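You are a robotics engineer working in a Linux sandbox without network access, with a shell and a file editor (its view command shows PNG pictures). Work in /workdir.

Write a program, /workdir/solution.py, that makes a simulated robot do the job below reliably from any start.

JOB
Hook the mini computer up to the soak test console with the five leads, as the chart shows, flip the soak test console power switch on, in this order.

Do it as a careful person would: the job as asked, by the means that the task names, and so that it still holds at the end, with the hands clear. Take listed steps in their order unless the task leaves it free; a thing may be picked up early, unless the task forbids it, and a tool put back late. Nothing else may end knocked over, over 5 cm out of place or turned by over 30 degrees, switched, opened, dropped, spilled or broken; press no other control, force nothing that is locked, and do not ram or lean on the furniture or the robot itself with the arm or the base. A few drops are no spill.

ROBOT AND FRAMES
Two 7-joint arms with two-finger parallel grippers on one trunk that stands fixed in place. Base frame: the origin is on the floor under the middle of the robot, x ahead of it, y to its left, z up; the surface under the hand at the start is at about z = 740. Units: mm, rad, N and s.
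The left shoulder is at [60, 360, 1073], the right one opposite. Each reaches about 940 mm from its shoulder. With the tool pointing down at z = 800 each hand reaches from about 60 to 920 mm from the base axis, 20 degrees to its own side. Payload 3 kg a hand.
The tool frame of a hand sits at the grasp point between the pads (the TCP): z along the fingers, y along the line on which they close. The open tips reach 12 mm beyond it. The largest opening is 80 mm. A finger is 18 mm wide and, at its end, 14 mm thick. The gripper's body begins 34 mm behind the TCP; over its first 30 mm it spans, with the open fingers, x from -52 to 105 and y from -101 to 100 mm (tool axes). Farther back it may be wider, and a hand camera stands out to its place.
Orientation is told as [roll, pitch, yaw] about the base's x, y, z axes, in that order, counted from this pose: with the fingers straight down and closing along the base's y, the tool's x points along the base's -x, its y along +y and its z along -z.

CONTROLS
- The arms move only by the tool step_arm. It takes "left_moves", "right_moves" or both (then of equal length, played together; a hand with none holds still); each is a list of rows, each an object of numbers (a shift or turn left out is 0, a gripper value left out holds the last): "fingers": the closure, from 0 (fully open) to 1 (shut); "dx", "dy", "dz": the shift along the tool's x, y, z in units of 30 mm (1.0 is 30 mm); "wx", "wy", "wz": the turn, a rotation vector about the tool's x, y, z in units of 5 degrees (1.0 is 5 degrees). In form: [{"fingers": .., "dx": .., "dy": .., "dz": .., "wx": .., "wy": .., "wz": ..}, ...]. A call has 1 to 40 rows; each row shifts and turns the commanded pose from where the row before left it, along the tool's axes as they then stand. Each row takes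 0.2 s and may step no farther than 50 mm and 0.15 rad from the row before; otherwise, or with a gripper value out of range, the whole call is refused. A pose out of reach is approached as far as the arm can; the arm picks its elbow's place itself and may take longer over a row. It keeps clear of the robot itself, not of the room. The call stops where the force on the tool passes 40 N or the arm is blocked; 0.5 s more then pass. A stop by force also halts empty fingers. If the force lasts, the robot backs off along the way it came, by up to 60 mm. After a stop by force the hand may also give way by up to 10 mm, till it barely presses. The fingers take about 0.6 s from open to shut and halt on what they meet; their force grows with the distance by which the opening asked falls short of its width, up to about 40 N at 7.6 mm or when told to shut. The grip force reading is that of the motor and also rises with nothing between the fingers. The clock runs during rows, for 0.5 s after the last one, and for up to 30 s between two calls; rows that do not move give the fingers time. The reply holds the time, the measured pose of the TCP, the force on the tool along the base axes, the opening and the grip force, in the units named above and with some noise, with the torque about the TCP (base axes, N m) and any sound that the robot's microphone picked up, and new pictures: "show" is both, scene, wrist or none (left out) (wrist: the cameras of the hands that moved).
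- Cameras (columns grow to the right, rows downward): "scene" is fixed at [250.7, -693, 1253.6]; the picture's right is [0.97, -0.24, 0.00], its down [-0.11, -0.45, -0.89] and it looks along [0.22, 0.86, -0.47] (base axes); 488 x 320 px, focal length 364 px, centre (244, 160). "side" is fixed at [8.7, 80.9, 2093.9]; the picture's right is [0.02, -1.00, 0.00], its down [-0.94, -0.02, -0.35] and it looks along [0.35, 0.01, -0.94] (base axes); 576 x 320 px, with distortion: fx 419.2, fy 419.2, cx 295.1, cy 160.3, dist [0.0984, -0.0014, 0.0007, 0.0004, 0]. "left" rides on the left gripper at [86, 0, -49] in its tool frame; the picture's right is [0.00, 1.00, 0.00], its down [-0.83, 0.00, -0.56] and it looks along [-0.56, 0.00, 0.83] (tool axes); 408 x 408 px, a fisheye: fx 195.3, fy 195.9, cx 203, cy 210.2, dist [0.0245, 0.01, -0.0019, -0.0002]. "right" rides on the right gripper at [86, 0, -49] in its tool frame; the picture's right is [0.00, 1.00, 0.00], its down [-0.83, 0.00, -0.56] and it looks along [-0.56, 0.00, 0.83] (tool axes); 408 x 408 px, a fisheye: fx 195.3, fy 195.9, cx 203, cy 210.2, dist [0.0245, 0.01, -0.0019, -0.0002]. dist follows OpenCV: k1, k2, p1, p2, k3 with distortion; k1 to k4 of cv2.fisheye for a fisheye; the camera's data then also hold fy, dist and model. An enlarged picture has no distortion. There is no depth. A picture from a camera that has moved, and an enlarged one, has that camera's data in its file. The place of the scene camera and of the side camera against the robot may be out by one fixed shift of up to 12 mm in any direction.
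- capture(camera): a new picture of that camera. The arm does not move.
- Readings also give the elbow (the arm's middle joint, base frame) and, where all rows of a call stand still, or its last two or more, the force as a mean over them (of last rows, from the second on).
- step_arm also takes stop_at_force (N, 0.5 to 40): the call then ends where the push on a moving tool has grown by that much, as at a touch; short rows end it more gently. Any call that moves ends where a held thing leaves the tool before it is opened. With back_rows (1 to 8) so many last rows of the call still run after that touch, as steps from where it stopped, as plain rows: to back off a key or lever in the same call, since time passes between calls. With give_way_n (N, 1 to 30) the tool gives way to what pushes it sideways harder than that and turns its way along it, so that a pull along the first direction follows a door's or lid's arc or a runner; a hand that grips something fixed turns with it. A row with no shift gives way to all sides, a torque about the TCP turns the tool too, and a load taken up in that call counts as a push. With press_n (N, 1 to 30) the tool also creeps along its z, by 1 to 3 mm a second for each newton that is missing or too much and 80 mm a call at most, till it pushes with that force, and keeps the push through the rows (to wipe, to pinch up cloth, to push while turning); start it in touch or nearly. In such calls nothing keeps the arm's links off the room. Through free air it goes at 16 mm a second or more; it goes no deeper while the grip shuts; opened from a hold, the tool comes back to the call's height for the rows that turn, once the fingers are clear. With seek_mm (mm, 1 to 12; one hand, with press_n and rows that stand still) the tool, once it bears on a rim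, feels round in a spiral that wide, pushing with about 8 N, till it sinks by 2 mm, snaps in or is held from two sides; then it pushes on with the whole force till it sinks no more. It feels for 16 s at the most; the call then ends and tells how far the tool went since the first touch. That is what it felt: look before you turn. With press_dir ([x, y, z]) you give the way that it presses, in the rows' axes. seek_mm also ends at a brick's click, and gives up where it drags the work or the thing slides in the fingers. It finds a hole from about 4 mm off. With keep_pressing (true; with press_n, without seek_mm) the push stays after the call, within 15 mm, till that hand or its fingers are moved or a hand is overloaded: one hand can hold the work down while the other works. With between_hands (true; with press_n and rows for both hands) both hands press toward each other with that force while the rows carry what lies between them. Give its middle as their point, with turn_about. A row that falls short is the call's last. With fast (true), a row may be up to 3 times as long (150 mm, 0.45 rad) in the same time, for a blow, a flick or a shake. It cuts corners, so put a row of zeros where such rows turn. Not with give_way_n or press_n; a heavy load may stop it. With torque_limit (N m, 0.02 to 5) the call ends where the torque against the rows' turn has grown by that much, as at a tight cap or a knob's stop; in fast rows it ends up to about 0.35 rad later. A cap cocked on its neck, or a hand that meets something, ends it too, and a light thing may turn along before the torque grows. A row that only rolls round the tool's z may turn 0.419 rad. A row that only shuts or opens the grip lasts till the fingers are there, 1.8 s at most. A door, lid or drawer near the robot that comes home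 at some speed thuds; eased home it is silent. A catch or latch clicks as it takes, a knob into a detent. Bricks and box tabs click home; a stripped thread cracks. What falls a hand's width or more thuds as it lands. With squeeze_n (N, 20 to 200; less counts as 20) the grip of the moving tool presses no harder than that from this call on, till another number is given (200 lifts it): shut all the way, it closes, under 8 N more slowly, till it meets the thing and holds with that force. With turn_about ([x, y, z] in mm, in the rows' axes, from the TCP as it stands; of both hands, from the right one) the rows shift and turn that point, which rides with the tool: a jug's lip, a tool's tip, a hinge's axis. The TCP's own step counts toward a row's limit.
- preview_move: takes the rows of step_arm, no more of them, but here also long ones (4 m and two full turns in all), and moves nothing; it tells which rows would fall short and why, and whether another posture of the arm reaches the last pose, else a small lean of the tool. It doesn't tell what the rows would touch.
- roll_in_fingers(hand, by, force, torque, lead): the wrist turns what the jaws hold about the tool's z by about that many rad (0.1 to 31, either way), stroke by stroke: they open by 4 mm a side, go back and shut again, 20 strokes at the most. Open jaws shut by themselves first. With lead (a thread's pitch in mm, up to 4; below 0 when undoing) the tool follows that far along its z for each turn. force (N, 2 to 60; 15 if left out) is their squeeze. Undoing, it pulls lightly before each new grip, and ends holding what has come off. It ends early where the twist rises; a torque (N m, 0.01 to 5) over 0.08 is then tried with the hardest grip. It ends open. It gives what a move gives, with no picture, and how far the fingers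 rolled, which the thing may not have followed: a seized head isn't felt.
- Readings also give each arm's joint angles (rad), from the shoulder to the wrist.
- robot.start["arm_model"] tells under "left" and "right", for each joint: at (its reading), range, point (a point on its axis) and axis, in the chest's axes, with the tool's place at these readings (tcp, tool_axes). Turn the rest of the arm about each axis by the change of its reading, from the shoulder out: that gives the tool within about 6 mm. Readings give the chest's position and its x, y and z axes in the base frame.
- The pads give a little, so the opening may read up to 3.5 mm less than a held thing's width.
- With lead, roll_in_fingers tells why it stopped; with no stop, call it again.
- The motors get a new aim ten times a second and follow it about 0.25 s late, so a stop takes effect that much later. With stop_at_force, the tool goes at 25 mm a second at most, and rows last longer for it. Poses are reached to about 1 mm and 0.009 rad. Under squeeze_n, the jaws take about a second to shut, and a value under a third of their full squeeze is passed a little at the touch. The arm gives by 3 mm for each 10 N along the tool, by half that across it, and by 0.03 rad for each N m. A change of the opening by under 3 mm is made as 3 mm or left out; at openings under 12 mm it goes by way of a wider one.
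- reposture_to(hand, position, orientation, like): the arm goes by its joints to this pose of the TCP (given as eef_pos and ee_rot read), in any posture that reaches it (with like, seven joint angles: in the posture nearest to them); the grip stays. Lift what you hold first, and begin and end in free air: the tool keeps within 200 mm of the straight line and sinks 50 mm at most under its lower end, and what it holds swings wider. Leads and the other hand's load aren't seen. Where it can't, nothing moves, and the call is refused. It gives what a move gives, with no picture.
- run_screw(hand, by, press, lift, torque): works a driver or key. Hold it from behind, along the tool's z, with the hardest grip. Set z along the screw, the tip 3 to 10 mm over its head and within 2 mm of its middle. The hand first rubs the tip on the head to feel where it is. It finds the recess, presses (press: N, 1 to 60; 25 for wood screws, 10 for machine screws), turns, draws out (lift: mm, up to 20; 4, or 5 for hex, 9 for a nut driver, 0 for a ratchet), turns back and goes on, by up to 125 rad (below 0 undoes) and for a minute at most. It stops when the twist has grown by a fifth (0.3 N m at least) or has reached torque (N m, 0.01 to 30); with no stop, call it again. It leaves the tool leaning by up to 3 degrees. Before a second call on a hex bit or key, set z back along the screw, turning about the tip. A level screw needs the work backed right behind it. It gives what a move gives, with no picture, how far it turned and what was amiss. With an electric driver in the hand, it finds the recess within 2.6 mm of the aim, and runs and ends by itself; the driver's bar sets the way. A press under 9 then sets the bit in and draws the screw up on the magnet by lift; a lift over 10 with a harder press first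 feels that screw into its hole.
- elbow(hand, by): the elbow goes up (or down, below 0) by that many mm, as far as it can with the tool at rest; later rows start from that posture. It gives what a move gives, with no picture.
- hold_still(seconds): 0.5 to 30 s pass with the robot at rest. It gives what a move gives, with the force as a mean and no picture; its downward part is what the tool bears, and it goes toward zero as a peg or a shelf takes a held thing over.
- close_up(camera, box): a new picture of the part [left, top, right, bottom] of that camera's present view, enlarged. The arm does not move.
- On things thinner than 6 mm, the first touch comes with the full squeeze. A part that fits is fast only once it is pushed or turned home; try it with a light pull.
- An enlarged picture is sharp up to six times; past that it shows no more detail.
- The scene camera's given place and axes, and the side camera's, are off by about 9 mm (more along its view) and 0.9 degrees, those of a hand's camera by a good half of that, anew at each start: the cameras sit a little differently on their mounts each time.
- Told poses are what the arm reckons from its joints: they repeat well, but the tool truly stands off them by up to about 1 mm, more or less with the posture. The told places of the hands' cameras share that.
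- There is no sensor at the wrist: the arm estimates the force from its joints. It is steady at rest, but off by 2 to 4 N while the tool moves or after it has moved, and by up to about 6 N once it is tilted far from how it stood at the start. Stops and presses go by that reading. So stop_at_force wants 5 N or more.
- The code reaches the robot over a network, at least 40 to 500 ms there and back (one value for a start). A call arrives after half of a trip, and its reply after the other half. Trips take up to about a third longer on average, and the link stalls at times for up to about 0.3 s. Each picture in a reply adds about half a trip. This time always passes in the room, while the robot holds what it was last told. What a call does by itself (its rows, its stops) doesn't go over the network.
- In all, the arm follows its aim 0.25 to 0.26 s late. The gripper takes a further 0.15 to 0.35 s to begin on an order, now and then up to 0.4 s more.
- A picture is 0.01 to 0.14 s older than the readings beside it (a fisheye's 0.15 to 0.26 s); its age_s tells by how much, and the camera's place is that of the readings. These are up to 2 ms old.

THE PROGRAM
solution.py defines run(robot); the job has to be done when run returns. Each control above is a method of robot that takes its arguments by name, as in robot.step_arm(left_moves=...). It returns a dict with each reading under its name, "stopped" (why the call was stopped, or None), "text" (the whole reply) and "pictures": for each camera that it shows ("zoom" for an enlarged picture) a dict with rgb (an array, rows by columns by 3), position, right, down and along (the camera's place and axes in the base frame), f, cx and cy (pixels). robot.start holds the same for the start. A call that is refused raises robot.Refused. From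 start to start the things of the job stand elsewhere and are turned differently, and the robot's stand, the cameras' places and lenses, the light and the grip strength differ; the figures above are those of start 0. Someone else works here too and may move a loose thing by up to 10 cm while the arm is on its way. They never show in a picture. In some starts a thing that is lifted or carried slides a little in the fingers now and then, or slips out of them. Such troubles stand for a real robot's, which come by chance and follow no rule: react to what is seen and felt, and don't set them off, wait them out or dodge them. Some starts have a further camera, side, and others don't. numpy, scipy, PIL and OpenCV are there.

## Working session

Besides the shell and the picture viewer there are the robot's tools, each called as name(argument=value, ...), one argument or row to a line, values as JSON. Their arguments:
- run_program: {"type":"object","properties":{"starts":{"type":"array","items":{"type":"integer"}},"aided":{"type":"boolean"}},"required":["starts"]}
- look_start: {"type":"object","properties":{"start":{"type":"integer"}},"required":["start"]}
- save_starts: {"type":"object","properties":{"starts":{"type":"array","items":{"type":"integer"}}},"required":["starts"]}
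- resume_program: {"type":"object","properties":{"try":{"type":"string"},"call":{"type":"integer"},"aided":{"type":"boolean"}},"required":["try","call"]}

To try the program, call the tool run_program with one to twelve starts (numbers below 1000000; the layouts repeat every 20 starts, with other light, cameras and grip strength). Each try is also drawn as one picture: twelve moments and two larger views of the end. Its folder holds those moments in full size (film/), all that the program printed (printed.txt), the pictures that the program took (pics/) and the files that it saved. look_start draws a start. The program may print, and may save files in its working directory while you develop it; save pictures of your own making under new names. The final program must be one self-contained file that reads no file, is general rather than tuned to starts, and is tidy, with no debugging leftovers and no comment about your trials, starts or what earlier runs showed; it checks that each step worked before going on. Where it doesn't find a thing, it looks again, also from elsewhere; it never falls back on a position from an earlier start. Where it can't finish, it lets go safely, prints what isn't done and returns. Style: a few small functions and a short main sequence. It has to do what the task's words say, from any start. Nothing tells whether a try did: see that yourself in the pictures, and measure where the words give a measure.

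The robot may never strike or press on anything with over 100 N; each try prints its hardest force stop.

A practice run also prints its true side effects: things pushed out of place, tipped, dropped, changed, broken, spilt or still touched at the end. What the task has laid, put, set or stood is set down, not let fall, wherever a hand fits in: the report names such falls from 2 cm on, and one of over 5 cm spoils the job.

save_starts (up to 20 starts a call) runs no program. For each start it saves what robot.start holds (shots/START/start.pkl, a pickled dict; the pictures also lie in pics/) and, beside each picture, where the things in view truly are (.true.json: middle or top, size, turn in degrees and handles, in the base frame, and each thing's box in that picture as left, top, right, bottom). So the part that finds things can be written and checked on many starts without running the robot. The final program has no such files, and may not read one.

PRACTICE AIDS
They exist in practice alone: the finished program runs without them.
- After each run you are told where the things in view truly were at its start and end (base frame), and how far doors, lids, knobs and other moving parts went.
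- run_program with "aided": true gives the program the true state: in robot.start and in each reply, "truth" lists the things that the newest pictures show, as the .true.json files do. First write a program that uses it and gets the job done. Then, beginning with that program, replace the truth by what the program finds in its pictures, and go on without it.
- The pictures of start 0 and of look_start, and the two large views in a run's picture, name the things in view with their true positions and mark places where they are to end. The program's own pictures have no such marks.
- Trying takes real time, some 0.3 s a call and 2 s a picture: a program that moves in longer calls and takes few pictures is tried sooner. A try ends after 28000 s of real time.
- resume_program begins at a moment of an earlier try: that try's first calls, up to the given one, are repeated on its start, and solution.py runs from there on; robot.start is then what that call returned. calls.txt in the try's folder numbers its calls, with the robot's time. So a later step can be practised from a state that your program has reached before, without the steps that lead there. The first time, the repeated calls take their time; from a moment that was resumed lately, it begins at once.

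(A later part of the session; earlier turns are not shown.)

```bash
cd /workdir; cat src/1_head.py src/2_arm.py
```

```text
"""Hook the mini computer up to the soak test console with five leads and switch the console on.

One hand works at a time. It looks the leads over, does one step and looks again: it rakes out a plug that
lies too close to a case, moves one that is in the way, or plugs in the next one.

Lengths are in mm, in the base frame. A pose of a thing is (x, y, z, heading); that of a plug is the middle of
its body's front. A stance of a hand is (x, y, z, heading, tilt, roll): the hand's camera looks along the
heading, a positive tilt leans the hand back toward that camera, and a positive roll leans it to the right.
"""
import pickle  # dev
from collections import Counter, namedtuple
from contextlib import suppress
from itertools import product

import cv2
import numpy as np
from scipy.spatial.transform import Rotation

TABLE = 740.0
SOCKET_HEIGHT = TABLE + 42
CAMERA = np.array([86.0, 0, -49])  # in the tool frame

Plug = namedtuple('Plug', 'width height body tip round')
Socket = namedtuple('Socket', 'along width height round')
Grip = namedtuple('Grip', 'back height tilt')  # behind the body's front; of the fingertips over its underside

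FIRM = Grip(20.5, 1.5, 0.21)  # the tilt keeps the back of the hand off the case while the plug goes in
LIGHT = [Grip(back, 4.0, tilt) for tilt in (0, 0.17, -0.3, 0.33, -0.55) for back in (17, 12, 22, 7, 27)]  # over other cables

PLUGS = {
    'black': Plug(21, 11, 32, 9, False),
    'yellow': Plug(15, 13, 28, 13, False),
    'red': Plug(12, 12, 31, 9, True),
    'green': Plug(11, 11, 28, 14, True),
    'blue': Plug(17, 10, 30, 9, False),
}
# Red, green and blue of the leads, as shares of the table's.
HUES = {'yellow': (1.09, 0.93, 0.31), 'red': (0.87, 0.32, 0.31), 'green': (0.15, 0.6, 0.25), 'blue': (0.17, 0.28, 0.7)}
# The chart: each lead's socket on the computer and on the console.
CHART = {
    'red': {'computer': '19 V', 'console': '19 V'},
    'black': {'computer': 'VIDEO', 'console': 'VIDEO'},
    'blue': {'computer': 'USB B', 'console': 'KEYS'},
    'yellow': {'computer': 'NET', 'console': 'TEST'},
    'green': {'computer': 'SOUND', 'console': 'SOUND'},
}
# The way that the loose plugs point on each side, and the order in which no cable hangs before a free socket.
SIDE = {'computer': 1, 'console': -1}
ORDER = {'computer': ('green', 'yellow', 'blue', 'black', 'red'), 'console': ('black', 'red', 'yellow', 'blue', 'green')}
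# Sockets by their distance to the right of the first one.
SOCKETS = {
    'computer': {
        '19 V': Socket(0, 6.9, 6.9, True), 'VIDEO': Socket(34, 15.5, 6, False),
        'USB A': Socket(70, 13.7, 6, False), 'USB B': Socket(104, 13.7, 6, False),
        'NET': Socket(137, 13.4, 9.5, False), 'MIC': Socket(167, 4.9, 4.9, True),
        'SOUND': Socket(196, 4.9, 4.9, True)},
    'console': {
        'VIDEO': Socket(0, 15.5, 6, False), '19 V': Socket(36, 6.9, 6.9, True),
        'OFFICE': Socket(70, 13.4, 9.5, False), 'TEST': Socket(104, 13.4, 9.5, False),
        'KEYS': Socket(139, 13.7, 6, False), 'SOUND': Socket(173, 4.9, 4.9, True)},
}
# Lowest and highest corner of each case, from its first socket: inward, to the left, up.
CASES = {'computer': ([0, -220, -42], [160, 24, 32]), 'console': ([0, -265, -42], [150, 28, 51])}
SWITCH = np.array([33.0, -207, 63])  # top of the rocker, from the console's first socket


class Trouble(Exception):
    """A step did not work."""


class NoWay(Trouble):
    """A step cannot be done that way; nothing has been touched."""


def log(*words):  # dev
    with open('log.txt', 'a') as f, np.printoptions(precision=2, suppress=True, linewidth=200):  # dev
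        print(*[round(float(w), 2) if isinstance(w, float) else w for w in words], file=f)  # dev


# ---------------------------------------------------------------- geometry

def place(pose, points):
    """Base coordinates of points given in the frame of a pose, or of each of many poses."""
    pose = np.asarray(pose, float)[..., None, :]
    x, y, z = np.atleast_2d(points).T
    cos, sin = np.cos(pose[..., 3]), np.sin(pose[..., 3])
    out = pose[..., :3] + np.stack([cos * x - sin * y, sin * x + cos * y, z + 0 * cos], -1)
    return out if np.ndim(points) > 1 else out[..., 0, :]


def local(pose, points):
    """Coordinates of points in the frame of a pose."""
    return (np.asarray(points) - pose[:3]) @ Rotation.from_euler('z', pose[3]).as_matrix()


def shifted(pose, ahead=0.0, left=0.0, up=0.0):
    """A pose or stance moved along its own level axes."""
    return np.r_[place(pose, [ahead, left, up]), pose[3:]]


def tool_axes(stance):
    heading, tilt, roll = stance[3:]
    return Rotation.from_euler('yxz', [-tilt, roll, heading]).as_matrix() * [-1, 1, -1]


def route(stances, step=80.0, turn=0.5):
    """The stances after the first, with more between them so that no step is long."""
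    out = []
    for a, b in zip(stances, stances[1:]):
        count = max(np.linalg.norm((b - a)[:3]) / step, np.linalg.norm((b - a)[3:]) / turn, 1)
        out += list(np.linspace(a, b, int(np.ceil(count)) + 1)[1:])
    return out


def lattice(*axes):
    return np.stack(np.meshgrid(*axes, indexing='ij'), -1).reshape(-1, len(axes))


def brick(low, high):
    """Points some 10 mm apart on the edges of a cuboid."""
    points = lattice(*[np.linspace(a, b, int((b - a) / 10) + 2) for a, b in zip(low, high)])
    return points[((points == low) | (points == high)).sum(1) > 1]


HAND_BODY = np.vstack([brick([-21, -101, -60], [21, 101, -34]), brick([-31, -103, -100], [31, 103, -60]),
                       brick([-52, -18, -85], [-28, 18, -47]), brick([31, -6, -100], [72, 6, -72]),
                       brick([72, -16, -85], [102, 16, -43])])


def hand_points(stance, opening):
    """Points on the edges of a hand and its fingers."""
    finger = brick([-9, opening / 2, -34], [9, opening / 2 + 14, 12])
    return stance[:3] + np.vstack([HAND_BODY, finger, finger * [1, -1, 1]]) @ tool_axes(stance).T


def holding(colour, pose, grip, roll=0.0):
    """Stance of a hand that holds a plug."""
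    rise = grip.height - PLUGS[colour].height / 2 + 12 * np.cos(grip.tilt) + 9 * abs(np.sin(grip.tilt))
    return np.r_[shifted(pose, -grip.back, -rise * np.sin(roll), rise * np.cos(roll)), grip.tilt, roll]


def poking(point, heading, tilt):
    """Stance of a hand whose shut fingers have their lowest edge at a point."""
    stance = np.r_[point, heading, tilt, 0]
    stance[:3] -= tool_axes(stance) @ [9 * np.sign(tilt), 0, 12]
    return stance


def clearance(points, obstacles):
    """Least distance of points (along the last axis but one) from cuboids (pose, low, high)."""
    least = np.inf
    for pose, low, high in obstacles:
        inside = local(pose, points)
        beyond = np.maximum(low - inside, inside - high)
        distance = np.linalg.norm(np.maximum(beyond, 0), axis=-1) + np.minimum(beyond.max(-1), 0)
        least = np.minimum(least, distance.min(-1))
    return least


# ---------------------------------------------------------------- moving an arm

class Arm:
    """One arm with its gripper and camera."""

    def __init__(self, robot, side):
        self.robot, self.side, self.reply = robot, side, robot.start
        self.sign = 1 if side == 'left' else -1
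        self.model = {k: np.array(v) for k, v in robot.start['arm_model'][side].items()}
        self.chest = np.array(robot.start['chest position'])
        self.lens = robot.start['pictures'][side]
        self.eye = np.zeros(6)  # how the camera truly sits off its told place: shift and turn, in its own axes
        self.stance = self.measured()
        self.sounds, self.shut, self.settled = [], False, False
        self.other = None
        self.parking = np.array([370, 660 * self.sign, 1105, 0.77 * self.sign, 0, 0])

    def read(self, name):
        return np.array(self.reply[f'{self.side}_{name}'])

    def call(self, control, **arguments):
        try:
            self.reply = control(**arguments)
        except self.robot.Refused as refusal:
            raise Trouble(f'the {self.side} arm refused a move: {refusal}') from refusal
        self.settled = False
        self.sounds += [line for line in self.reply['text'].splitlines() if line.startswith('heard')]
        log('   ', self.side[0], ('repo' if 'like' in arguments else 'hold' if 'seconds' in arguments else 'step'), self.reply['time'], self.read('eef_pos'), self.read('ee_rot'), 'F', self.read('contact_force'), 'w', self.read('grip_width'), 'q', self.read('joint angles'), (self.reply['stopped'] or '')[:110], [l for l in self.reply['text'].splitlines() if l.startswith('heard')] or '')  # dev
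        return self.reply['stopped']

    def forward(self, joints):
        """For each row of joint angles: the tool's place and axes, and the joints' points and axes."""
        turn, shift, points, axes = np.tile(np.eye(3), (len(joints), 1, 1)), self.chest, [], []
        for axis, point, angle in zip(self.model['axis'], self.model['point'], (joints - self.model['at']).T):
            points.append(turn @ point + shift)
            axes.append(turn @ axis)
            turn = turn @ Rotation.from_rotvec(angle[:, None] * axis).as_matrix()
            shift = points[-1] - turn @ point
        tool = turn @ self.model['tool_axes'].T
        return turn @ self.model['tcp'] + shift, tool, np.stack(points, 1), np.stack(axes, 1)

    def solve(self, joints, stance, rounds=12):
        """Postures near the given ones that reach a stance, and their slack (rad; below 0: not reached)."""
        low, high = self.model['range'].T
        for left in range(rounds, 0, -1):
            tcp, tool, points, axes = self.forward(joints)
            twist = Rotation.from_matrix(tool_axes(stance) @ tool.transpose(0, 2, 1)).as_rotvec()
            error = np.c_[(stance[:3] - tcp) / 300, twist]
            columns = np.concatenate([np.cross(axes, tcp[:, None] - points) / 300, axes], 2)
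            jacobian = columns.transpose(0, 2, 1)
            away = 0.5 * (left > 4) * (np.exp(4 * (low - joints)) - np.exp(4 * (joints - high)))
            rest = error[..., None] - jacobian @ away[..., None]
            change = away + (columns @ np.linalg.solve(jacobian @ columns + 1e-3 * np.eye(6), rest))[..., 0]
            joints = np.clip(joints + change / np.maximum(1, 2.5 * abs(change).max(1, keepdims=True)), low, high)
        return joints, np.where(abs(error).max(1) < 3e-3, self.slack(joints), -1)

    def slack(self, joints):
        """How far postures keep from the joints' limits, the elbow from the table and the arm from itself."""
        tcp, tool, points, axes = self.forward(joints)
        low, high = self.model['range'].T
        shoulder = points[:, :1] + np.linspace(-60, 60, 3)[:, None] * axes[:, 1:2]
        forearm = points[:, 5:6] - 85 * axes[:, 5:6] + self.sign * np.linspace(0, 120, 4)[:, None] * axes[:, 4:5]
        fold = np.linalg.norm(shoulder[:, :, None] - forearm[:, None], axis=-1).min((1, 2))
        flange = np.linalg.norm((tcp - 150 * tool[:, :, 2] - points[:, 0])[:, :2], axis=1)
        across = np.linalg.norm((self.bones(tcp, tool, points) - points[:, :1] * [1, -1, 1])[..., :2], axis=2).min(1)
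        return np.min([*(joints - low).T, *(high - joints).T, (points[:, 3, 2] - TABLE - 250) / 300,
                       (fold - 130) / 150, (flange - 185) / 100, (across - 200) / 200], axis=0)

    def follow(self, joints, stances):
        """The postures along some stances from each given one, and the least slack on the way."""
        path, least = [joints], np.inf
        for stance in stances:
            joints, slack = self.solve(joints, stance)
            least = np.minimum(least, np.where(abs(joints - path[-1]).max(1) < 1.0, slack, -1))
            path.append(joints)
        return np.stack(path[1:], 1), least

    def reposture(self, position, axes, joints):
        stopped = self.call(self.robot.reposture_to, hand=self.side, position=position.tolist(), like=joints.tolist(),
                            orientation=Rotation.from_matrix(axes * [-1, 1, -1]).as_euler('xyz').tolist())
        self.stance = self.measured()
        if stopped:
            raise Trouble(f'the {self.side} arm was stopped: {stopped}')

    def measured(self):
        pitch, roll, heading = Rotation.from_euler('xyz', self.read('ee_rot')).as_euler('yxz')
        return np.r_[self.read('eef_pos'), heading, -pitch, roll]

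    def travel(self, *stances):
        """Go through stances on straight lines, keeping the joints off their limits."""
        for stance in route([self.stance, *stances]):
            path, slack = self.follow(self.read('joint angles')[None], [stance])
            if slack[0] < -0.1:
                raise Trouble(f'the {self.side} arm cannot go this way from its posture')
            self.reposture(stance[:3], tool_axes(stance), path[0, 0])
            self.stance = stance

    def postures(self, stance, *later):
        """Postures for a stance that also serve for later ones: roomy and near ones first, with their slack."""
        now = self.read('joint angles')
        seeds = np.random.default_rng(0).uniform(*self.model['range'].T, (90, 7))
        seeds[:20] = now + 0.2 * (seeds[:20] - now)
        joints, slack = self.solve(seeds, stance, 40)
        if later:
            slack = np.minimum(slack, self.follow(joints, route([stance, *later]))[1])
        order = np.argsort(0.03 * np.linalg.norm(joints - now, axis=1) - np.minimum(slack, 0.3))
        order = order[slack[order] > 0.02]
        return joints[order], slack[order]

    @staticmethod
    def bones(tcp, tool, points):
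        """For each posture, points along the arm from the shoulder to the hand."""
        knots = [points[:, 1], points[:, 3], points[:, 5], tcp - 220 * tool[:, :, 2], tcp - 60 * tool[:, :, 2]]
        return np.concatenate([np.linspace(a, b, 4, axis=1) for a, b in zip(knots, knots[1:])], 1)

    def room(self, joints, obstacles):
        """For each posture, how far the hand and the wrist keep from the obstacles and from the other arm."""
        tcp, tool, points, _ = self.forward(joints)
        hand = tcp[:, None] + np.vstack([HAND_BODY[::2], [[0, 54, 12], [0, -54, 12]]]) @ tool.transpose(0, 2, 1)
        other = self.bones(*self.other.forward(self.other.read('joint angles')[None])[:3])[0]
        apart = np.linalg.norm(self.bones(tcp, tool, points)[:, :, None] - other, axis=-1).min((1, 2))
        return np.min([clearance(hand, obstacles), clearance(points[:, 3:], obstacles) - 100, apart - 170], axis=0)

    def ways(self, obstacles, goals, chance):
        """Clear ways by the joints to one of the goal postures, the direct ones first: the postures to pass."""
        now = self.read('joint angles')
        for attempt in range(200 * bool(len(goals))):
            goal, detour = goals[attempt % len(goals)], attempt >= len(goals)
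            via = (now + goal) / 2 + detour * chance.normal(0, 0.2 + attempt / 400, 7)
            count = int(max(abs(via - now).max(), abs(goal - via).max()) / 0.7) + 1
            path = np.vstack([np.linspace(now, via, 6 * count, endpoint=False), np.linspace(via, goal, 6 * count + 1)])
            room, slack = self.room(path, obstacles), self.slack(path)
            ramp = np.arange(len(path)) - 3.0
            needed = np.minimum(np.minimum(room[0] + ramp, room[-1] + ramp[::-1]), 25)
            if (room > needed).all() and slack.min() > min(slack[0] - 0.01, 0):
                log('  way', 'attempt', attempt, 'dist', np.linalg.norm(goal - now), 'slack', slack[-1], 'room', room.min())  # dev
                return path[6::6] if count > 1 or detour else path[-1:]
        raise Trouble(f'the {self.side} arm finds no clear way')

    def swing(self, obstacles, stance, goals):
        """Go to a stance by the joints, into one of the goal postures."""
        goals, chance = goals[:8], np.random.default_rng(0)
        log('  swing', self.side, stance, len(goals))  # dev
        for left in (3, 2, 1, 0):
            way = self.ways(obstacles, goals, chance)
            try:
                for tcp, tool, joints in zip(*self.forward(way[:-1])[:2], way) if len(way) > 1 else ():
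                    self.reposture(tcp, tool, joints)
                self.reposture(stance[:3], tool_axes(stance), way[-1])
                self.stance = stance.copy()
                return
            except Trouble as t:
                log('  REFUSED', t)  # dev
                if not left:
                    raise
                goals = np.roll(goals, -2, axis=0)

    def park(self, obstacles):
        """Go out of the way, with the elbow up."""
        if np.linalg.norm(self.stance - self.parking) > 5:
            upright = np.array([[self.parking[3], -0.36, 0, 2.36, 0, 1.14, 0]])
            self.swing(obstacles, self.parking, self.solve(upright, self.parking)[0])

    def slide(self, stance, step=20.0, rest=0, **options):
        """A short straight move in rows of the given length; tells why it stopped, if it did."""
        steps = [self.stance] + route([self.stance, stance], step, 0.1)
        rows = []
        for a, b in zip(steps, steps[1:]):
            shift = (b - a)[:3] @ tool_axes(a) / 30
            turn = Rotation.from_matrix(tool_axes(a).T @ tool_axes(b)).as_rotvec(degrees=True) / 5
            rows.append(dict(zip(('dx', 'dy', 'dz', 'wx', 'wy', 'wz'), np.r_[shift, turn].tolist())))
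        stopped = self.call(self.robot.step_arm, **{f'{self.side}_moves': rows + [{}] * rest}, **options)
        way = stance - self.stance
        done = (self.read('eef_pos') - self.stance[:3]) @ way[:3] / max(way[:3] @ way[:3], 1e-6) if stopped else 1
        self.stance = self.stance + done * way
        return stopped

    def seek(self):
        """Feel round for a hole that lies level ahead, and press into it."""
        ahead = [np.cos(self.stance[3]), np.sin(self.stance[3]), 0] @ tool_axes(self.stance)
        self.call(self.robot.step_arm, **{f'{self.side}_moves': [{}] * 3}, press_n=25, seek_mm=5, press_dir=ahead.tolist())
        log('  SEEK', local(self.stance[:4], self.read('eef_pos')), self.reply['text'][-200:].replace('\n', ' '))  # dev
        self.stance = self.measured()

    def heard(self, sound):
        return any(sound in line for line in self.sounds)

    def open_wide(self):
        if self.read('grip_width') < 70:
            self.grip(80)

    def grip(self, opening):
        """Set the opening, and tell the width that the fingers came to."""
        self.call(self.robot.step_arm, **{f'{self.side}_moves': [{'fingers': float(1 - opening / 80)}]})
        self.shut = opening == 0
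        return float(self.read('grip_width'))

    def look(self, points=None, tag='pic'):
        """A picture from the hand's camera: whole, or enlarged to the part that shows the points."""
        if not self.settled:
            self.call(self.robot.hold_still, seconds=0.5)
        self.settled = True
        if points is None:
            reply = self.robot.capture(camera=self.side)
            return keep(View(reply['pictures'][self.side], self.eye), self, reply, tag)  # dev
            return View(reply['pictures'][self.side], self.eye)
        turn = tool_axes(self.stance) @ Rotation.from_euler('y', -0.594).as_matrix()
        whole = dict(self.lens, position=self.stance[:3] + tool_axes(self.stance) @ CAMERA,
                     right=turn[:, 1], down=-turn[:, 0], along=turn[:, 2])
        pixels = View(whole, self.eye).pixels(points)
        last = len(self.lens['rgb'])
        half = np.clip(np.ptp(pixels, axis=0).max() / 2, last / 12, last / 3.6)
        middle = np.clip((pixels.min(0) + pixels.max(0)) / 2, half, last - half)
        reply = self.robot.close_up(camera=self.side, box=[int(v) for v in np.r_[middle - half, middle + half]])
        return keep(View(reply['pictures']['zoom'], self.eye), self, reply, tag)  # dev
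        return View(reply['pictures']['zoom'], self.eye)


def keep(view, arm, reply, tag, count=[0]):  # dev
    count[0] += 1  # dev
    view.truth = reply.get('truth')  # dev
    pickle.dump(dict(view.picture, eye=arm.eye, stance=arm.stance, truth=view.truth, width=arm.read('grip_width'), pos=arm.read('eef_pos'), rot=arm.read('ee_rot')), open(f'{count[0]:03d}_{arm.side}_{tag}.pkl', 'wb'))  # dev
    log('  pic', count[0], tag)  # dev
    return view  # dev
```

```bash
cd /workdir; cat src/3_see.py src/4_leads.py
```

```text
# ---------------------------------------------------------------- seeing

class View:
    """A picture, and where points fall in it."""

    def __init__(self, picture, eye):
        self.picture = picture
        told = np.array([picture['right'], picture['down'], picture['along']]).T
        self.position = picture['position'] + told @ eye[:3]
        self.axes = told @ Rotation.from_rotvec(eye[3:]).as_matrix()
        self.rgb = np.asarray(picture['rgb'], np.float32)
        self.shade = np.log(cv2.GaussianBlur(self.rgb.mean(2), (0, 0), 0.8) + 8)

    def pixels(self, points):
        lens = self.picture
        x, y, z = np.moveaxis((points - self.position) @ self.axes, -1, 0)
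        scale = 1 / np.maximum(z, 1)
        if lens.get('model') == 'fisheye':
            radius = np.hypot(x, y) + 1e-9
            angle = np.arctan2(radius, z)
            scale = angle * np.polyval([*lens['dist'][::-1], 1], angle ** 2) / radius
        return np.stack([lens['f'] * x * scale + lens['cx'], lens.get('fy', lens['f']) * y * scale + lens['cy']], -1)

    def sample(self, image, points):
        """Values of an image of this view at a table of points; NaN outside it."""
        pixels = self.pixels(points).astype(np.float32)
        return cv2.remap(image, pixels, None, cv2.INTER_LINEAR, borderValue=(np.nan,) * 3)

    def contrast(self, points, image=None, most=0.5):
        """How much darker the first half of the points is than the second, pair by pair, for each row."""
        inner, outer = np.split(self.sample(self.shade if image is None else image, points), 2, axis=1)
        return np.nan_to_num(np.tanh((outer - inner) / most)).mean(1)

    def unhidden(self, points):
        """Whether points lie within the lens's circle and clear of the camera's own fingers."""
        rays = (points - self.position) @ self.axes
        return ~behind_hand(*np.moveaxis(rays, -1, 0)) & (rays[..., 2] > 0.47 * np.linalg.norm(rays, axis=-1))


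def behind_hand(right, down, along):
    """Whether a hand, wide open, hides what lies this way from its camera."""
    return (down > 0.75 * along) | (down > 0.27 * along) & (abs(right) > 0.3 * along)


def search(score, start, spans, counts, rounds=4):
    """The best of a grid round the start, made finer round by round; and its score."""
    best, spans, counts = np.array(start, float), np.array(spans, float), np.array(counts)
    for _ in range(rounds):
        grid = best + lattice(*[np.linspace(-s, s, n) for s, n in zip(spans, counts)])
        scores = score(grid)
        best = grid[np.argmax(scores)]
        spans, counts = 2.4 * spans / np.maximum(counts - 1, 1), np.minimum(counts, 7)
    return best, scores.max()


def plan_of(view, height, low, high, scale=1.0):
    """The level plane at a height as seen in a view, rows along x: its colours (NaN where unseen) and points."""
    xs, ys = (np.arange(a, b, 1 / scale) for a, b in zip(low, high))
    points = lattice(xs, ys, [height]).reshape(len(xs), len(ys), 3)
    rgb = view.sample(view.rgb, points)
    rgb[~view.unhidden(points)] = np.nan
    return rgb, points


def find_patch(evidence, points, length, width, rim, headings):
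    """Pose and score of the rectangle that best holds the evidence inside and lacks it in a rim round it."""
    pitch = points[1, 0, 0] - points[0, 0, 0]
    reach = np.ceil((np.hypot(length, width) / 2 + 1.5 * rim) / pitch)
    x, y = np.mgrid[-reach:reach + 1, -reach:reach + 1] * pitch
    found = []
    for heading in headings:
        cos, sin = np.cos(heading), np.sin(heading)
        beyond = np.maximum(abs(cos * x + sin * y) - length / 2, abs(cos * y - sin * x) - width / 2)
        inside, around = beyond < 0, (beyond >= 0) & (beyond < rim)
        scores = cv2.filter2D(np.nan_to_num(evidence).astype(np.float32), -1,
                              inside / inside.sum() - around / around.sum(), borderType=cv2.BORDER_CONSTANT)
        best = np.unravel_index(np.argmax(scores), scores.shape)
        found.append((np.r_[points[best], heading], scores[best]))
    return max(found, key=lambda item: item[1])


def outline(length, width, offsets, disc=False):
    """Points just inside a rectangle's or disc's edge, followed by their partners just outside."""
    if disc:
        angles = np.arange(16) * np.pi / 8
        normals = np.c_[np.cos(angles), np.sin(angles)]
        edge = normals * length / 2
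    else:
        share = 0.8 * np.linspace(-1, 1, 6)
        edge = np.vstack([lattice([-1, 1], share), lattice([-1, 1], share)[:, ::-1]])
        normals = edge * (abs(edge) == 1)
        edge = edge * [length / 2, width / 2]
    return np.vstack([edge + side * offset * normals for side in (-1, 1) for offset in offsets])


def pairs(*parts):
    """Several such sets of partners as one."""
    return np.vstack([np.split(part, 2)[side] for side in (0, 1) for part in parts])


def spot_computer(view):
    """Rough pose of the computer's first socket, from its black top with the yellow sticker."""
    low, high = np.array(CASES['computer'], float)
    rgb, points = plan_of(view, SOCKET_HEIGHT + high[2], (350, -100), (950, 700), 0.5)
    blue = rgb[..., 2] / np.nanpercentile(rgb[..., 2], 70)
    dark = np.clip(2 - 4 * blue, 0, 1) + (rgb[..., 2] < 0.75 * rgb[..., 1])
    top, _ = find_patch(np.minimum(dark, 1), points, *(high - low)[:2], 12, np.radians(np.arange(-30, 31, 3)))
    edge = np.insert(outline(*(high - low)[:2], (3, 6, 10)), 2, 0, axis=1)
    top, score = search(lambda tops: view.contrast(place(tops, edge)), top, (24, 24, 0, 0.1), (13, 13, 1, 9), 3)
    return shifted(top, *-(low + high)[:2] / 2, -high[2]), score


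def redness(rgb):
    return np.clip(3 * (rgb[..., 0] - rgb[..., 1:].max(-1)) / (rgb[..., 0] + 30), 0, 1)


def spot_console(view):
    """Rough pose of the console's first socket, from the red rocker in its dark frame."""
    rgb, points = plan_of(view, SOCKET_HEIGHT + SWITCH[2], (400, -400), (800, 150))
    rocker, score = find_patch(redness(rgb), points, 24, 15, 5, [0])
    return shifted(rocker, *-SWITCH), score


def pad_edges(opening, offsets):
    """Partner points inside and outside the dark finger pads' edges, in the tool frame."""
    near, far = opening / 2, opening / 2 + 9.45
    edges = [(lattice([9], [far], np.linspace(-4, 9, 8)), [0, 1, 0]),
             (lattice([8], np.linspace(near + 1, far - 2, 6), [10]), [0, 0, 1.3]),
             (lattice([-9], np.linspace(near + 1, far - 3, 4), [-6]), [-2, 0, 0])]
    return np.vstack([(edge + side * offset * np.array(normal)) * [1, finger, 1] for side in (-1, 1)
                      for offset in offsets for edge, normal in edges for finger in (-1, 1)])


def fit_eye(view, stance, opening):
    """How far the camera sits off its told place, from where it sees the pads; and the score."""
    def score(shifts, offsets):
        pads = stance[:3] + pad_edges(opening, offsets) @ tool_axes(stance).T
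        return view.contrast(pads - (shifts @ view.axes.T)[:, None], most=1.0)

    rough, _ = search(lambda shifts: score(shifts, (0.7, 1.5)), (0, 0, 0), (14, 16, 16), (21, 25, 17), 2)
    return search(lambda shifts: score(shifts, (0.2, 0.4)), rough, (1.5, 1.5, 3), (11, 11, 13))


def socket_edges(sockets, offsets):
    """Partner points inside and outside sockets, from the panel's first socket."""
    return pairs(*[np.insert(outline(s.width, s.height, offsets, s.round) - [s.along, 0], 0, 0, axis=1)
                   for s in sockets])


def fit_panel(view, pose, reach, free, filled=()):
    """Pose and score of a panel within reach (mm) of a pose, by its free sockets and the plugs in the filled ones.

    A filled one is given as the socket, its plug, and how much of that plug's colour the pixels show.
    """
    middle = np.array([0, np.mean([socket.along for socket in free + [item[0] for item in filled]]), 0])

    def score(poses, offsets):
        total = len(free) * view.contrast(place(poses, socket_edges(free, offsets) + middle))
        for socket, plug, shows in filled:
            edge = outline(plug.body + 7, plug.width, (2,)) - [plug.body / 2, socket.along]
            total += view.contrast(place(poses, np.insert(edge, 2, 0, axis=1) + middle), -shows, 1.0)
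        return total / (len(free) + len(filled))

    count = int(reach) // 2 * 2 + 1
    rough, _ = search(lambda poses: score(poses, (1.8,)), shifted(pose, *-middle),
                      (reach / 2, reach, 0, reach / 400), (count // 2 + 1, count, 1, 9), 2)
    best, quality = search(lambda poses: score(poses, (0.4, 0.9)), rough, (3.5, 1, 3, 0.012), (15, 5, 13, 5))
    log('  fit z', best[2])  # dev
    best[2] = SOCKET_HEIGHT
    return shifted(best, *middle), quality


def relative_to_table(rgb, hidden):
    """The colours of a picture as shares of those of the bare table nearby."""
    shares = rgb / np.percentile(rgb[hidden == hidden.min()], 78, axis=0)
    bare = np.float32(~hidden & (shares.max(2) > 0.4) & (np.ptp(shares, axis=2) < 0.22))[::4, ::4, None].repeat(3, 2)
    nearby = (cv2.blur(bare * rgb[::4, ::4], (31, 31)) + 0.1) / (cv2.blur(bare, (31, 31)) + 0.001)
    table = cv2.medianBlur(np.where(bare, rgb[::4, ::4], nearby).astype(np.uint8), 31)
    return cv2.GaussianBlur(rgb, (0, 0), 0.6) / (cv2.resize(table, hidden.shape) + 1.0)


class Sight:
    """The leads in a view: how much of each one's colour the pixels show."""

    def __init__(self, view, solids):
        self.view = view
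        size = len(view.rgb)
        rows, columns = np.mgrid[:size, :size]
        hidden = np.uint8(behind_hand(columns - view.picture['cx'], rows - view.picture['cy'], view.picture['f']))
        for pose, low, high in solids:
            points = place(pose, brick(low - [2, 3, 0], high + 3))
            points = points[(points - view.position) @ view.axes[:, 2] > 30]
            if len(points):
                cv2.fillConvexPoly(hidden, cv2.convexHull(view.pixels(points).astype(np.int32)), 1)
        ratio = relative_to_table(view.rgb, hidden > 0)
        tint = ratio - ratio.mean(2, keepdims=True)
        hues = np.array([hue - np.mean(hue) for hue in HUES.values()])
        strength = np.linalg.norm(hues, axis=1)
        along = tint @ hues.T / strength
        scale = view.picture['f'] / (view.position[2] - TABLE)
        deep = cv2.erode(hidden, np.ones((int(20 * scale),) * 2))
        shares = along / strength * (along >= along.max(2, keepdims=True)) * (1 - deep[..., None])
        shares = np.clip(shares / np.clip(0.7 * np.percentile(shares, 99.93, axis=(0, 1)), 0.38, 0.7) - 0.1, 0, 1)
        pale = np.clip(2 - 5 * np.linalg.norm(tint, axis=2) / (ratio.mean(2) + 0.15), 0, 1)
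        dark = np.clip(2 - 2.8 * ratio.max(2), 0, 1) * pale * (1 - hidden)
        shows = dict(zip(HUES, np.moveaxis(shares, 2, 0)), hidden=hidden,
                     black=cv2.morphologyEx(dark, cv2.MORPH_TOPHAT, np.ones((int(36 * scale),) * 2)))
        self.shows = {name: image.astype(np.float32) for name, image in shows.items()}

    def at(self, colour, points):
        """How much of a colour is seen at a table of points."""
        return np.nan_to_num(self.view.sample(self.shows[colour], points), nan=colour == 'hidden')

    def rays(self, colour, poses, start, turns):
        """For each pose and turn, how much of a colour lies on a short ray from a point ahead of the pose."""
        rays = np.c_[np.cos(turns), np.sin(turns), 0 * turns][:, None] * np.arange(4, 21, 4)[:, None] + [start, 0, -2]
        return self.at(colour, place(poses, rays.reshape(-1, 3))).reshape(-1, len(turns), 5).mean(2)

    def match(self, colour, middles):
        """How well a plug's body, with its middle at each pose, fills its outline and has a cable behind it."""
        plug, fan = PLUGS[colour], np.linspace(-0.45, 0.45, 7)
        edge = outline(plug.body, plug.width, (0.6, 1.6, 3))
        rise = plug.height * (0.25 if plug.round else 0.45)
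        seen = np.min([self.at(colour, place(middles, np.insert(edge, 2, z, axis=1))) for z in (-rise, rise)], axis=0)
        rear, front, right, left = np.subtract(*np.split(seen, 2, axis=1)).reshape(-1, 3, 4, 6).mean((1, 3)).T
        behind = self.rays(colour, middles, -plug.body / 2 - 3, np.pi + fan).max(1)
        ahead = self.rays(colour, middles, plug.body / 2 + 3, fan).max(1)
        return 0.5 * np.minimum(left, right) + 0.1 * (left + right + rear + behind - ahead) + 0.2 * front

    def plugs(self, colour, area, heading):
        """Poses and scores of the best likenesses of a plug in an area (pose, low, high), given its likely heading."""
        def rate(middles):
            return self.match(colour, middles) - 0.12 * np.maximum(0.5 - np.cos(middles[:, 3] - heading), 0)

        plug, (pose, low, high) = PLUGS[colour], area
        spots = place(pose, lattice(np.arange(low[0], high[0], 3), np.arange(low[1], high[1], 3), [0]))
        spots[:, 2] = TABLE + plug.height / 2
        fill = self.at(colour, spots[:, None] + lattice([-4, 0, 4], [-4, 0, 4], [0])).mean(1)
        middles = lattice(np.argsort(-fill)[:250], np.arange(24) * np.pi / 12)
        middles = np.c_[spots[middles[:, 0].astype(int)], middles[:, 1]]
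        scores, found = rate(middles), []
        while len(found) < 3 and len(scores):
            middle, score = search(rate, middles[np.argmax(scores)], (3, 3, 0, 0.25), (7, 7, 1, 7), 3)
            middle[3] = (middle[3] + np.pi) % (2 * np.pi) - np.pi
            found.append((shifted(middle, plug.body / 2), score))
            elsewhere = np.linalg.norm((middles - middle)[:, :2], axis=1) > 25
            middles, scores = middles[elsewhere], scores[elsewhere]
        return sorted(found, key=lambda item: -item[1])

    def cable(self, colour, plug):
        """Points along the cable behind a plug, as far as it can be followed."""
        poses, fan = [shifted(plug, -PLUGS[colour].body - 6)], np.linspace(-0.6, 0.6, 13)
        seen = 1
        while len(poses) < min(seen + 4, 25):
            scores = self.rays(colour, poses[-1][None], 0, np.pi + fan)[0] - 0.1 * abs(fan)
            poses.append(shifted(poses[-1] + [0, 0, 0, fan[np.argmax(scores)]], -8))
            seen = len(poses) if scores.max() > 0.12 else seen
        return np.array(poses)[:seen, :3]

    def clutter(self, colour, poses, ground):
        """For each pose of a plug, the share of some ground (x and y from it) that other leads cover or that is unseen."""
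        points = place(poses, np.insert(ground, 2, 2 - PLUGS[colour].height / 2, axis=1))
        return np.max([self.at(other, points) for other in self.shows if other != colour], axis=0).mean(1)
```

```bash
cd /workdir; cat src/5_bench.py src/6_plan.py
```

```text
# ---------------------------------------------------------------- the bench

class Bench:
    """The two arms, and what is known of the things on the table."""

    def __init__(self, robot):
        left, right = self.arms = Arm(robot, 'left'), Arm(robot, 'right')
        left.other, right.other = right, left
        self.arm = left       # the one at work
        self.shunned = None   # the one that has just failed
        self.setbacks = 0
        self.cases = {'computer': spot_computer(View(left.lens, left.eye))[0],
                      'console': spot_console(View(right.lens, right.eye))[0]}
        self.seated = set()   # (colour, case)
        self.sight = None     # the latest survey
        self.edge = {}        # for each case, how far before it the table is known to reach
        self.loose = {}       # the poses of the plugs that it shows, by colour

    def socket(self, colour, case):
        """Pose of the socket that the chart gives to a lead."""
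        return shifted(self.cases[case], left=-SOCKETS[case][CHART[colour][case]].along)

    def waiting(self, case):
        """The leads still to be plugged into a case, in their order."""
        return [colour for colour in ORDER[case] if (colour, case) not in self.seated]

    def boxes(self):
        return [(pose, *np.array(CASES[case])) for case, pose in self.cases.items()]

    def solids(self):
        """The cases, the plugs in them and the rocker."""
        plugs = [(self.socket(*plug), np.array([-42, -9, -6]), np.array([0, 9, 4])) for plug in self.seated]
        return self.boxes() + plugs + [(self.cases['console'], SWITCH - [12, 10, 12], SWITCH + [18, 10, 2])]

    def neighbours(self, colour):
        """The other loose plugs."""
        return [(pose, *extent(other)) for other, pose in self.loose.items() if other != colour]

    def obstacles(self):
        """What a swinging arm keeps off: also the table with the leads, and the chart behind the cases."""
        return self.solids() + [(np.zeros(4), np.full(3, -2000), np.array([2000, 2000, TABLE + 25])),
                                (self.cases['console'], np.array([200, -600, 0]), np.array([500, 700, 330]))]

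    def room(self, stances, opening):
        """How far a hand keeps from the cases and the plugs in them on its way through stances."""
        way = [stances[0]] + route(stances, 15, 0.15)
        return clearance(np.vstack([hand_points(stance, opening) for stance in way]), self.solids())

    def fits(self, colour, poses, grip):
        """For each pose of a plug, whether a hand can take it there with a grip."""
        hand = place(poses, hand_points(holding(colour, np.zeros(4), grip), PLUGS[colour].width + 7))
        return (clearance(hand, self.solids()) > 3) & (clearance(hand, self.neighbours(colour)) > 0.5)

    def enlist(self, *stances):
        """Park one arm and send the other, the one that has more room for all these stances, to the first."""
        offers = []
        for arm in sorted(self.arms, key=lambda arm: arm is not self.arm):
            goals, slack = arm.postures(*stances)
            if len(goals):
                offers.append((min(slack.max(), 0.3) + 0.1 * (arm is self.arm) - (arm is self.shunned), arm, goals))
                log('  offer', arm.side, slack.max())  # dev
                if offers[-1][0] > 0.3:
                    break
        if not offers:
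            raise NoWay('neither arm reaches there')
        _, self.arm, goals = max(offers, key=lambda offer: offer[0])
        self.arm.other.park(self.obstacles())
        self.arm.swing(self.obstacles(), stances[0], goals)
        return self.arm


def extent(colour):
    """Lowest and highest corner of a plug, from its pose."""
    plug = PLUGS[colour]
    return np.array([[-plug.body, -plug.width / 2, -plug.height / 2], [plug.tip / 2, plug.width / 2, plug.height / 2]])


def calibrate(bench, arm, case):
    """Find how the hand's camera truly sits, from its view of the pads against the bare table."""
    for beyond in (145, 190, 240):
        end = CASES[case][SIDE[case] > 0][1]
        stance = np.r_[place(bench.cases[case], [-10, end + SIDE[case] * beyond, 50]), 0, -0.35, 0]
        arm.swing(bench.obstacles(), stance, arm.postures(stance)[0])
        opening = arm.grip(36)
        view = arm.look(stance[:3] + lattice([-9, 9], [-36, 36], [-6, 12]) @ tool_axes(stance).T, 'pads')
        shift, score = fit_eye(view, arm.measured(), opening)
        log('EYE', arm.side, shift, score)  # dev
        if score > 0.3:
            arm.eye[:3] = shift
            return arm.park(bench.obstacles())
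    raise Trouble(f'the {arm.side} camera does not see its fingers')


def overlook(bench, case, left=0):
    """Bring a hand, open, to where it sees a case's panel and the table before it."""
    stance = np.r_[place(bench.cases[case], [-103, left - 100 + 40 * SIDE[case], 200]), 0, -0.2, 0]
    arm = bench.arm if np.linalg.norm((bench.arm.stance - stance) * [1, 1, 1, 500, 500, 500]) < 25 else bench.enlist(stance)
    arm.open_wide()
    return arm


def read_panel(bench, case, view):
    """Bring a case's pose and the plugs in it up to date by a view of its panel; tell whether that shows it."""
    sight = Sight(view, [])
    filled = {colour: SOCKETS[case][CHART[colour][case]] for colour, where in bench.seated if where == case}
    free = [socket for socket in SOCKETS[case].values() if socket not in filled.values()]
    pose, score = fit_panel(view, bench.cases[case], 50, free,
                            [(socket, PLUGS[colour], sight.shows[colour]) for colour, socket in filled.items()])
    log('PANEL', case, pose, 'moved', local(bench.cases[case], pose[:3]), score, bench.arm.side)  # dev
    if score < 0.35:
        return False
    bench.cases[case] = pose
    for colour in filled:
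        top = place(bench.socket(colour, case), lattice([-26, -20, -14], [-3, 0, 3], [PLUGS[colour].height / 2]))[None]
        log('  seated', colour, float(sight.at(colour, top).mean()), float(sight.at('hidden', top).mean()))  # dev
        if sight.at(colour, top).mean() + sight.at('hidden', top).mean() < 0.25:
            bench.seated.remove((colour, case))
    return True


def find_panel(bench, case):
    """Look at a case's panel; if it is not where it was, look for the case from higher up."""
    for ahead in (0, 40, -40):
        view = overlook(bench, case).look(place(bench.cases[case], lattice([-45, 10], [45, -240], [0])), 'panel')
        if read_panel(bench, case, view):
            return
        arm = bench.enlist(np.r_[place(bench.cases[case], [ahead, -100, 320]), 0, 0, 0])
        arm.open_wide()
        bench.cases[case] = (spot_computer if case == 'computer' else spot_console)(arm.look(None, 'whole'))[0]
    raise Trouble(f'the sockets of the {case} are not found')


def survey(bench, case):
    """Look at a case and find the loose plugs that belong to it, from other places too if one is missing."""
    find_panel(bench, case)
    bench.loose, pose, side = {}, bench.cases[case], SIDE[case]
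    scores = dict.fromkeys(bench.waiting(case), 0.25)
    for left in (0, 130 * side, -160 * side):
        missing = [colour for colour, score in scores.items() if score < 0.4]
        if not missing:
            break
        middle = left - 100 + 40 * side
        area = pose, (-265, middle - 250), (50, middle + 250)
        view = overlook(bench, case, left).look(place(pose, lattice([-250, 0], [middle - 230, middle + 230], [-40])), 'survey')
        sight = Sight(view, bench.boxes())
        bench.sight = bench.sight if left else sight
        for colour in missing:
            found = sight.plugs(colour, area, 1.2 * side)
            log('  seen', colour, *[np.r_[local(pose, plug[:3])[:2], plug[3], score] for plug, score in found], truly(view, colour, found[0][0]))  # dev
            if case == 'computer':  # the lead's other end may be in view, too
                found = [(plug, score) for plug, score in found if np.sin(plug[3]) > -0.5 or local(pose, plug[:3])[1] > -200]
                found = sorted((item for item in found if item[1] > 0.7 * found[0][1]), key=lambda item: -item[0][1])
            if found and found[0][1] > scores[colour]:
                bench.loose[colour], scores[colour] = found[0]
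    bench.edge.setdefault(case, max([150] + [-local(pose, plug[:3])[0] for plug in bench.loose.values()]))


def truly(view, colour, pose):  # dev
    found = [shifted(np.r_[t['centre'], np.radians(t['yaw'] + 90)], t['size'][2] / 2 - PLUGS[colour].tip) for t in view.truth or [] if t['name'].startswith(colour) and 'plug' in t['name']]  # dev
    return min([np.r_[local(pose, t[:3]), (t[3] - pose[3] + np.pi) % (2 * np.pi) - np.pi] for t in found], key=np.linalg.norm, default=None)  # dev


# ---------------------------------------------------------------- planning

def covered(bench, colour, poses, back, reach=18):
    """For each pose of a plug, how much other leads cover the ground where the fingers come down to take it."""
    edge = PLUGS[colour].width / 2 + np.arange(2, reach, 2)
    return bench.sight.clutter(colour, poses, lattice(np.arange(-9, 10, 3) - back, np.r_[-edge, edge]))


def grips(bench, colour):
    """The light grips that a plug can be taken with where it lies, the best first."""
    pose = bench.loose[colour][None]
    return sorted((grip for grip in LIGHT if bench.fits(colour, pose, grip)[0]),
                  key=lambda grip: abs(grip.tilt) + abs(grip.back - 17) / 30 + 2 * covered(bench, colour, pose, grip.back, 7)[0])


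def stroke(bench, case, colour):
    """How far out a plug has to come for the hand to fit between it and the cases."""
    plug, out = bench.loose[colour], place(bench.cases[case] * [0, 0, 0, 1], [-1, 0, 0])
    for length in range(30, 150, 5):
        if bench.room([holding(colour, plug + np.r_[out, 0] * (length - 5), LIGHT[0])], 30) > 3:
            break
    return length


def lane(bench, case, colour):
    """The ground that raking a plug out sweeps."""
    points = local(bench.cases[case], place(bench.loose[colour], [[PLUGS[colour].tip, 0, 0], [-60, 0, 0]]))
    return (bench.cases[case], points.min(0) - [stroke(bench, case, colour) + 40, 8, 50],
            points.max(0) + [0, 8, 50])


def corridor(bench, case, colour):
    """The ground that a lead's cable comes to lie on when it is plugged in."""
    socket = bench.socket(colour, case)
    out = min(local(socket, bench.loose.get(colour, socket)[:3])[0], -120)
    return socket, np.array([out - 15, -30 - 10 * SIDE[case], -99]), np.array([0, 30 - 10 * SIDE[case], 0])


def inside(colour, poses, zones, margin=0):
    """For each pose of a plug, whether it comes within a margin of one of the zones."""
    return np.zeros(len(poses), bool) | (clearance(place(poses, brick(*extent(colour))), zones) < margin)


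def spots(bench, case, colour):
    """Poses to draw a plug to, the best first: out of the way, on bare table, and with no slack in its cable."""
    pose, plug, now = bench.cases[case], PLUGS[colour], bench.loose[colour]
    cable = bench.sight.cable(colour, now)
    anchor = cable[-1] - [0, SIDE[case] * 8 * (25 - len(cable)), 0]
    points = place(pose, lattice(np.arange(-min(bench.edge[case], 210), -50, 5), np.arange(-380, 170, 8), [0]))
    points[:, 2] = now[2]
    poses = np.c_[points, np.arctan2(*(points - anchor)[:, 1::-1].T)]
    earlier = bench.waiting(case)[:bench.waiting(case).index(colour)]
    stuck = [other for other in bench.loose if other != colour and not grips(bench, other)]
    zones = [corridor(bench, case, other) for other in earlier] + [lane(bench, case, other) for other in stuck]
    swept = np.concatenate([np.linspace(anchor, now[:3] + share * (points - now[:3]), 14, axis=1)[:, 3:-3]
                            for share in (0.3, 0.6, 1)], axis=1)
    slack = np.linalg.norm(now[:3] - anchor) - np.linalg.norm(points - anchor, axis=1)
    cost = (np.linalg.norm(points - now[:3], axis=1) + 3 * np.maximum(slack, 0) + 3 * np.maximum(300 - points[:, 0], 0)
            + 2000 * (covered(bench, colour, poses, FIRM.back) + bench.sight.clutter(colour, poses, brick(*extent(colour))[:, :2]))
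            + 1300 * inside(colour, poses, zones) + 300 * inside(colour, poses, zones, 8) + 200 * (clearance(swept, bench.neighbours(colour)) < 5)
            + 400 * inside(colour, poses, bench.neighbours(colour), 22))
    if case == 'console':
        needed = np.linalg.norm(place(poses, [-45, 0, 0]) - place(bench.socket(colour, 'computer'), [-42, 0, 0]), axis=1)
        cost += 100 * np.maximum(needed - 380, 0)
    order = np.argsort(cost)[:700]
    for shift in (0, 6):
        order = order[bench.fits(colour, poses[order] + [shift, 0, 0, 0], LIGHT[0] if earlier else FIRM)]
    log('  spot costs', cost[order][:60:12])  # dev
    return poses[order]


def carry(bench, case, start, goal):
    """Stances that lead a held plug from one stance to another, far enough out to turn the hand."""
    pose = bench.cases[case]
    outward = -np.r_[np.cos(pose[3]), np.sin(pose[3]), 0, 0, 0, 0]
    for out in range(100, 200, 15):
        way = [start, *[stance + outward * max(out + local(pose, stance[:3])[0], 0) for stance in (start, goal)], goal]
        if bench.room(way, 20) > min(bench.room([start], 20), bench.room([goal], 20), 9) - 1:
            break
    return [b for a, b in zip(way, way[1:]) if np.linalg.norm(b - a) > 0.01]


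def roll_for(bench, case, colour):
    """The least roll about a plug that keeps the hand off the other case, even when its own case gives way."""
    other = [box for box in bench.boxes() if box[0] is not bench.cases[case]]
    for roll in -np.arange(0, 0.41 if PLUGS[colour].round else 0.06, 0.05):
        home = holding(colour, bench.socket(colour, case), FIRM, roll)
        if clearance(np.vstack([hand_points(shifted(home, ahead), 0) for ahead in (0, 10, 20)]), other) > 4:
            break
    return roll


def lookout(bench, stance):
    """The stance above a low one from which a hand, wide open, looks at what it is to take."""
    for up in (62, 80, 105):
        if bench.room([shifted(stance, up=up)], 80) > 8:
            break
    return shifted(stance, up=up)


def rakes(bench, case, colour):
    """Ways to rake a plug out, the best first: where the fingers come down, how far they go, and whether to the table."""
    pose, plug, found = bench.cases[case], PLUGS[colour], []
    body = local(pose, place(bench.loose[colour], brick(*extent(colour))))
    cable = local(pose, bench.sight.cable(colour, bench.loose[colour]))
    lead = np.vstack([body, cable + [2, 0, 0]])
    middle = local(pose, place(bench.loose[colour], [-plug.body / 2 - 3, 0, 0]))
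    for behind, spot in [(0, middle)] + [(6 + 8 * count, spot) for count, spot in enumerate(cable) if count > 1]:
        across = lead[abs(lead[:, 1] - spot[1]) < 16]
        edge = across[abs(across[:, 0] - spot[0]) < 35, 0].max() + 5
        point = place(pose, [edge, spot[1], -41 if behind else -37.5])
        covered = bench.sight.clutter(colour, np.r_[point[:2], TABLE + plug.height / 2, pose[3]][None],
                                      lattice([0, 3, 6], np.arange(-14, 15, 4)))[0]
        length = min(stroke(bench, case, colour) + 5 + 0.5 * max(behind - 25, 0), max(edge + 135, 35))
        for awkward, turn, tilt in (0, 0, 0.1), (3, 0, 0.25), (8, 0, 0.42), (25, np.pi, -0.5), (35, np.pi, -0.75):
            stance = poking(point, pose[3] + turn, tilt)
            room = bench.room([shifted(stance, -back * np.cos(turn)) for back in (3, 40)], 0)
            if room > 1 and clearance(hand_points(stance, 0), bench.neighbours(colour)) > 1:
                cost = behind + awkward + 200 * covered * bool(behind) + 6 * max(6 - room, 0)
                found.append((cost, stance, length * np.cos(turn), bool(behind)))
    return [option[1:] for option in sorted(found, key=lambda option: option[0])]


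def choices(bench, case, tried):
    """Steps that bring the work on, each with its lead, the most urgent first."""
    pose, first = bench.cases[case], bench.waiting(case)[0]
    outermost = sorted(bench.loose, key=lambda colour: local(pose, bench.loose[colour][:3])[0])
    free = [colour for colour in outermost if grips(bench, colour)]

    def clearing(zone, owner):
        return [(move, colour) for colour in free if colour != owner and tried[move, colour] < 4
                and inside(colour, bench.loose[colour][None], [zone])]

    for colour in outermost:
        if colour not in free and (colour == first or tried[rake, colour] < 4):
            yield from clearing(lane(bench, case, colour), colour)
            yield rake, colour
    if first in free:
        yield from clearing(corridor(bench, case, first), first)
        log('  covered', first, covered(bench, first, bench.loose[first][None], FIRM.back))  # dev
        if covered(bench, first, bench.loose[first][None], FIRM.back) > 0.03 and tried[stage, first] <= tried[plug_in, first]:
            yield stage, first
        if tried[plug_in, first] <= 2 * tried[move, first] + 1:
            yield plug_in, first
        yield from ((step, first) for step in (move, plug_in, rake))
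```

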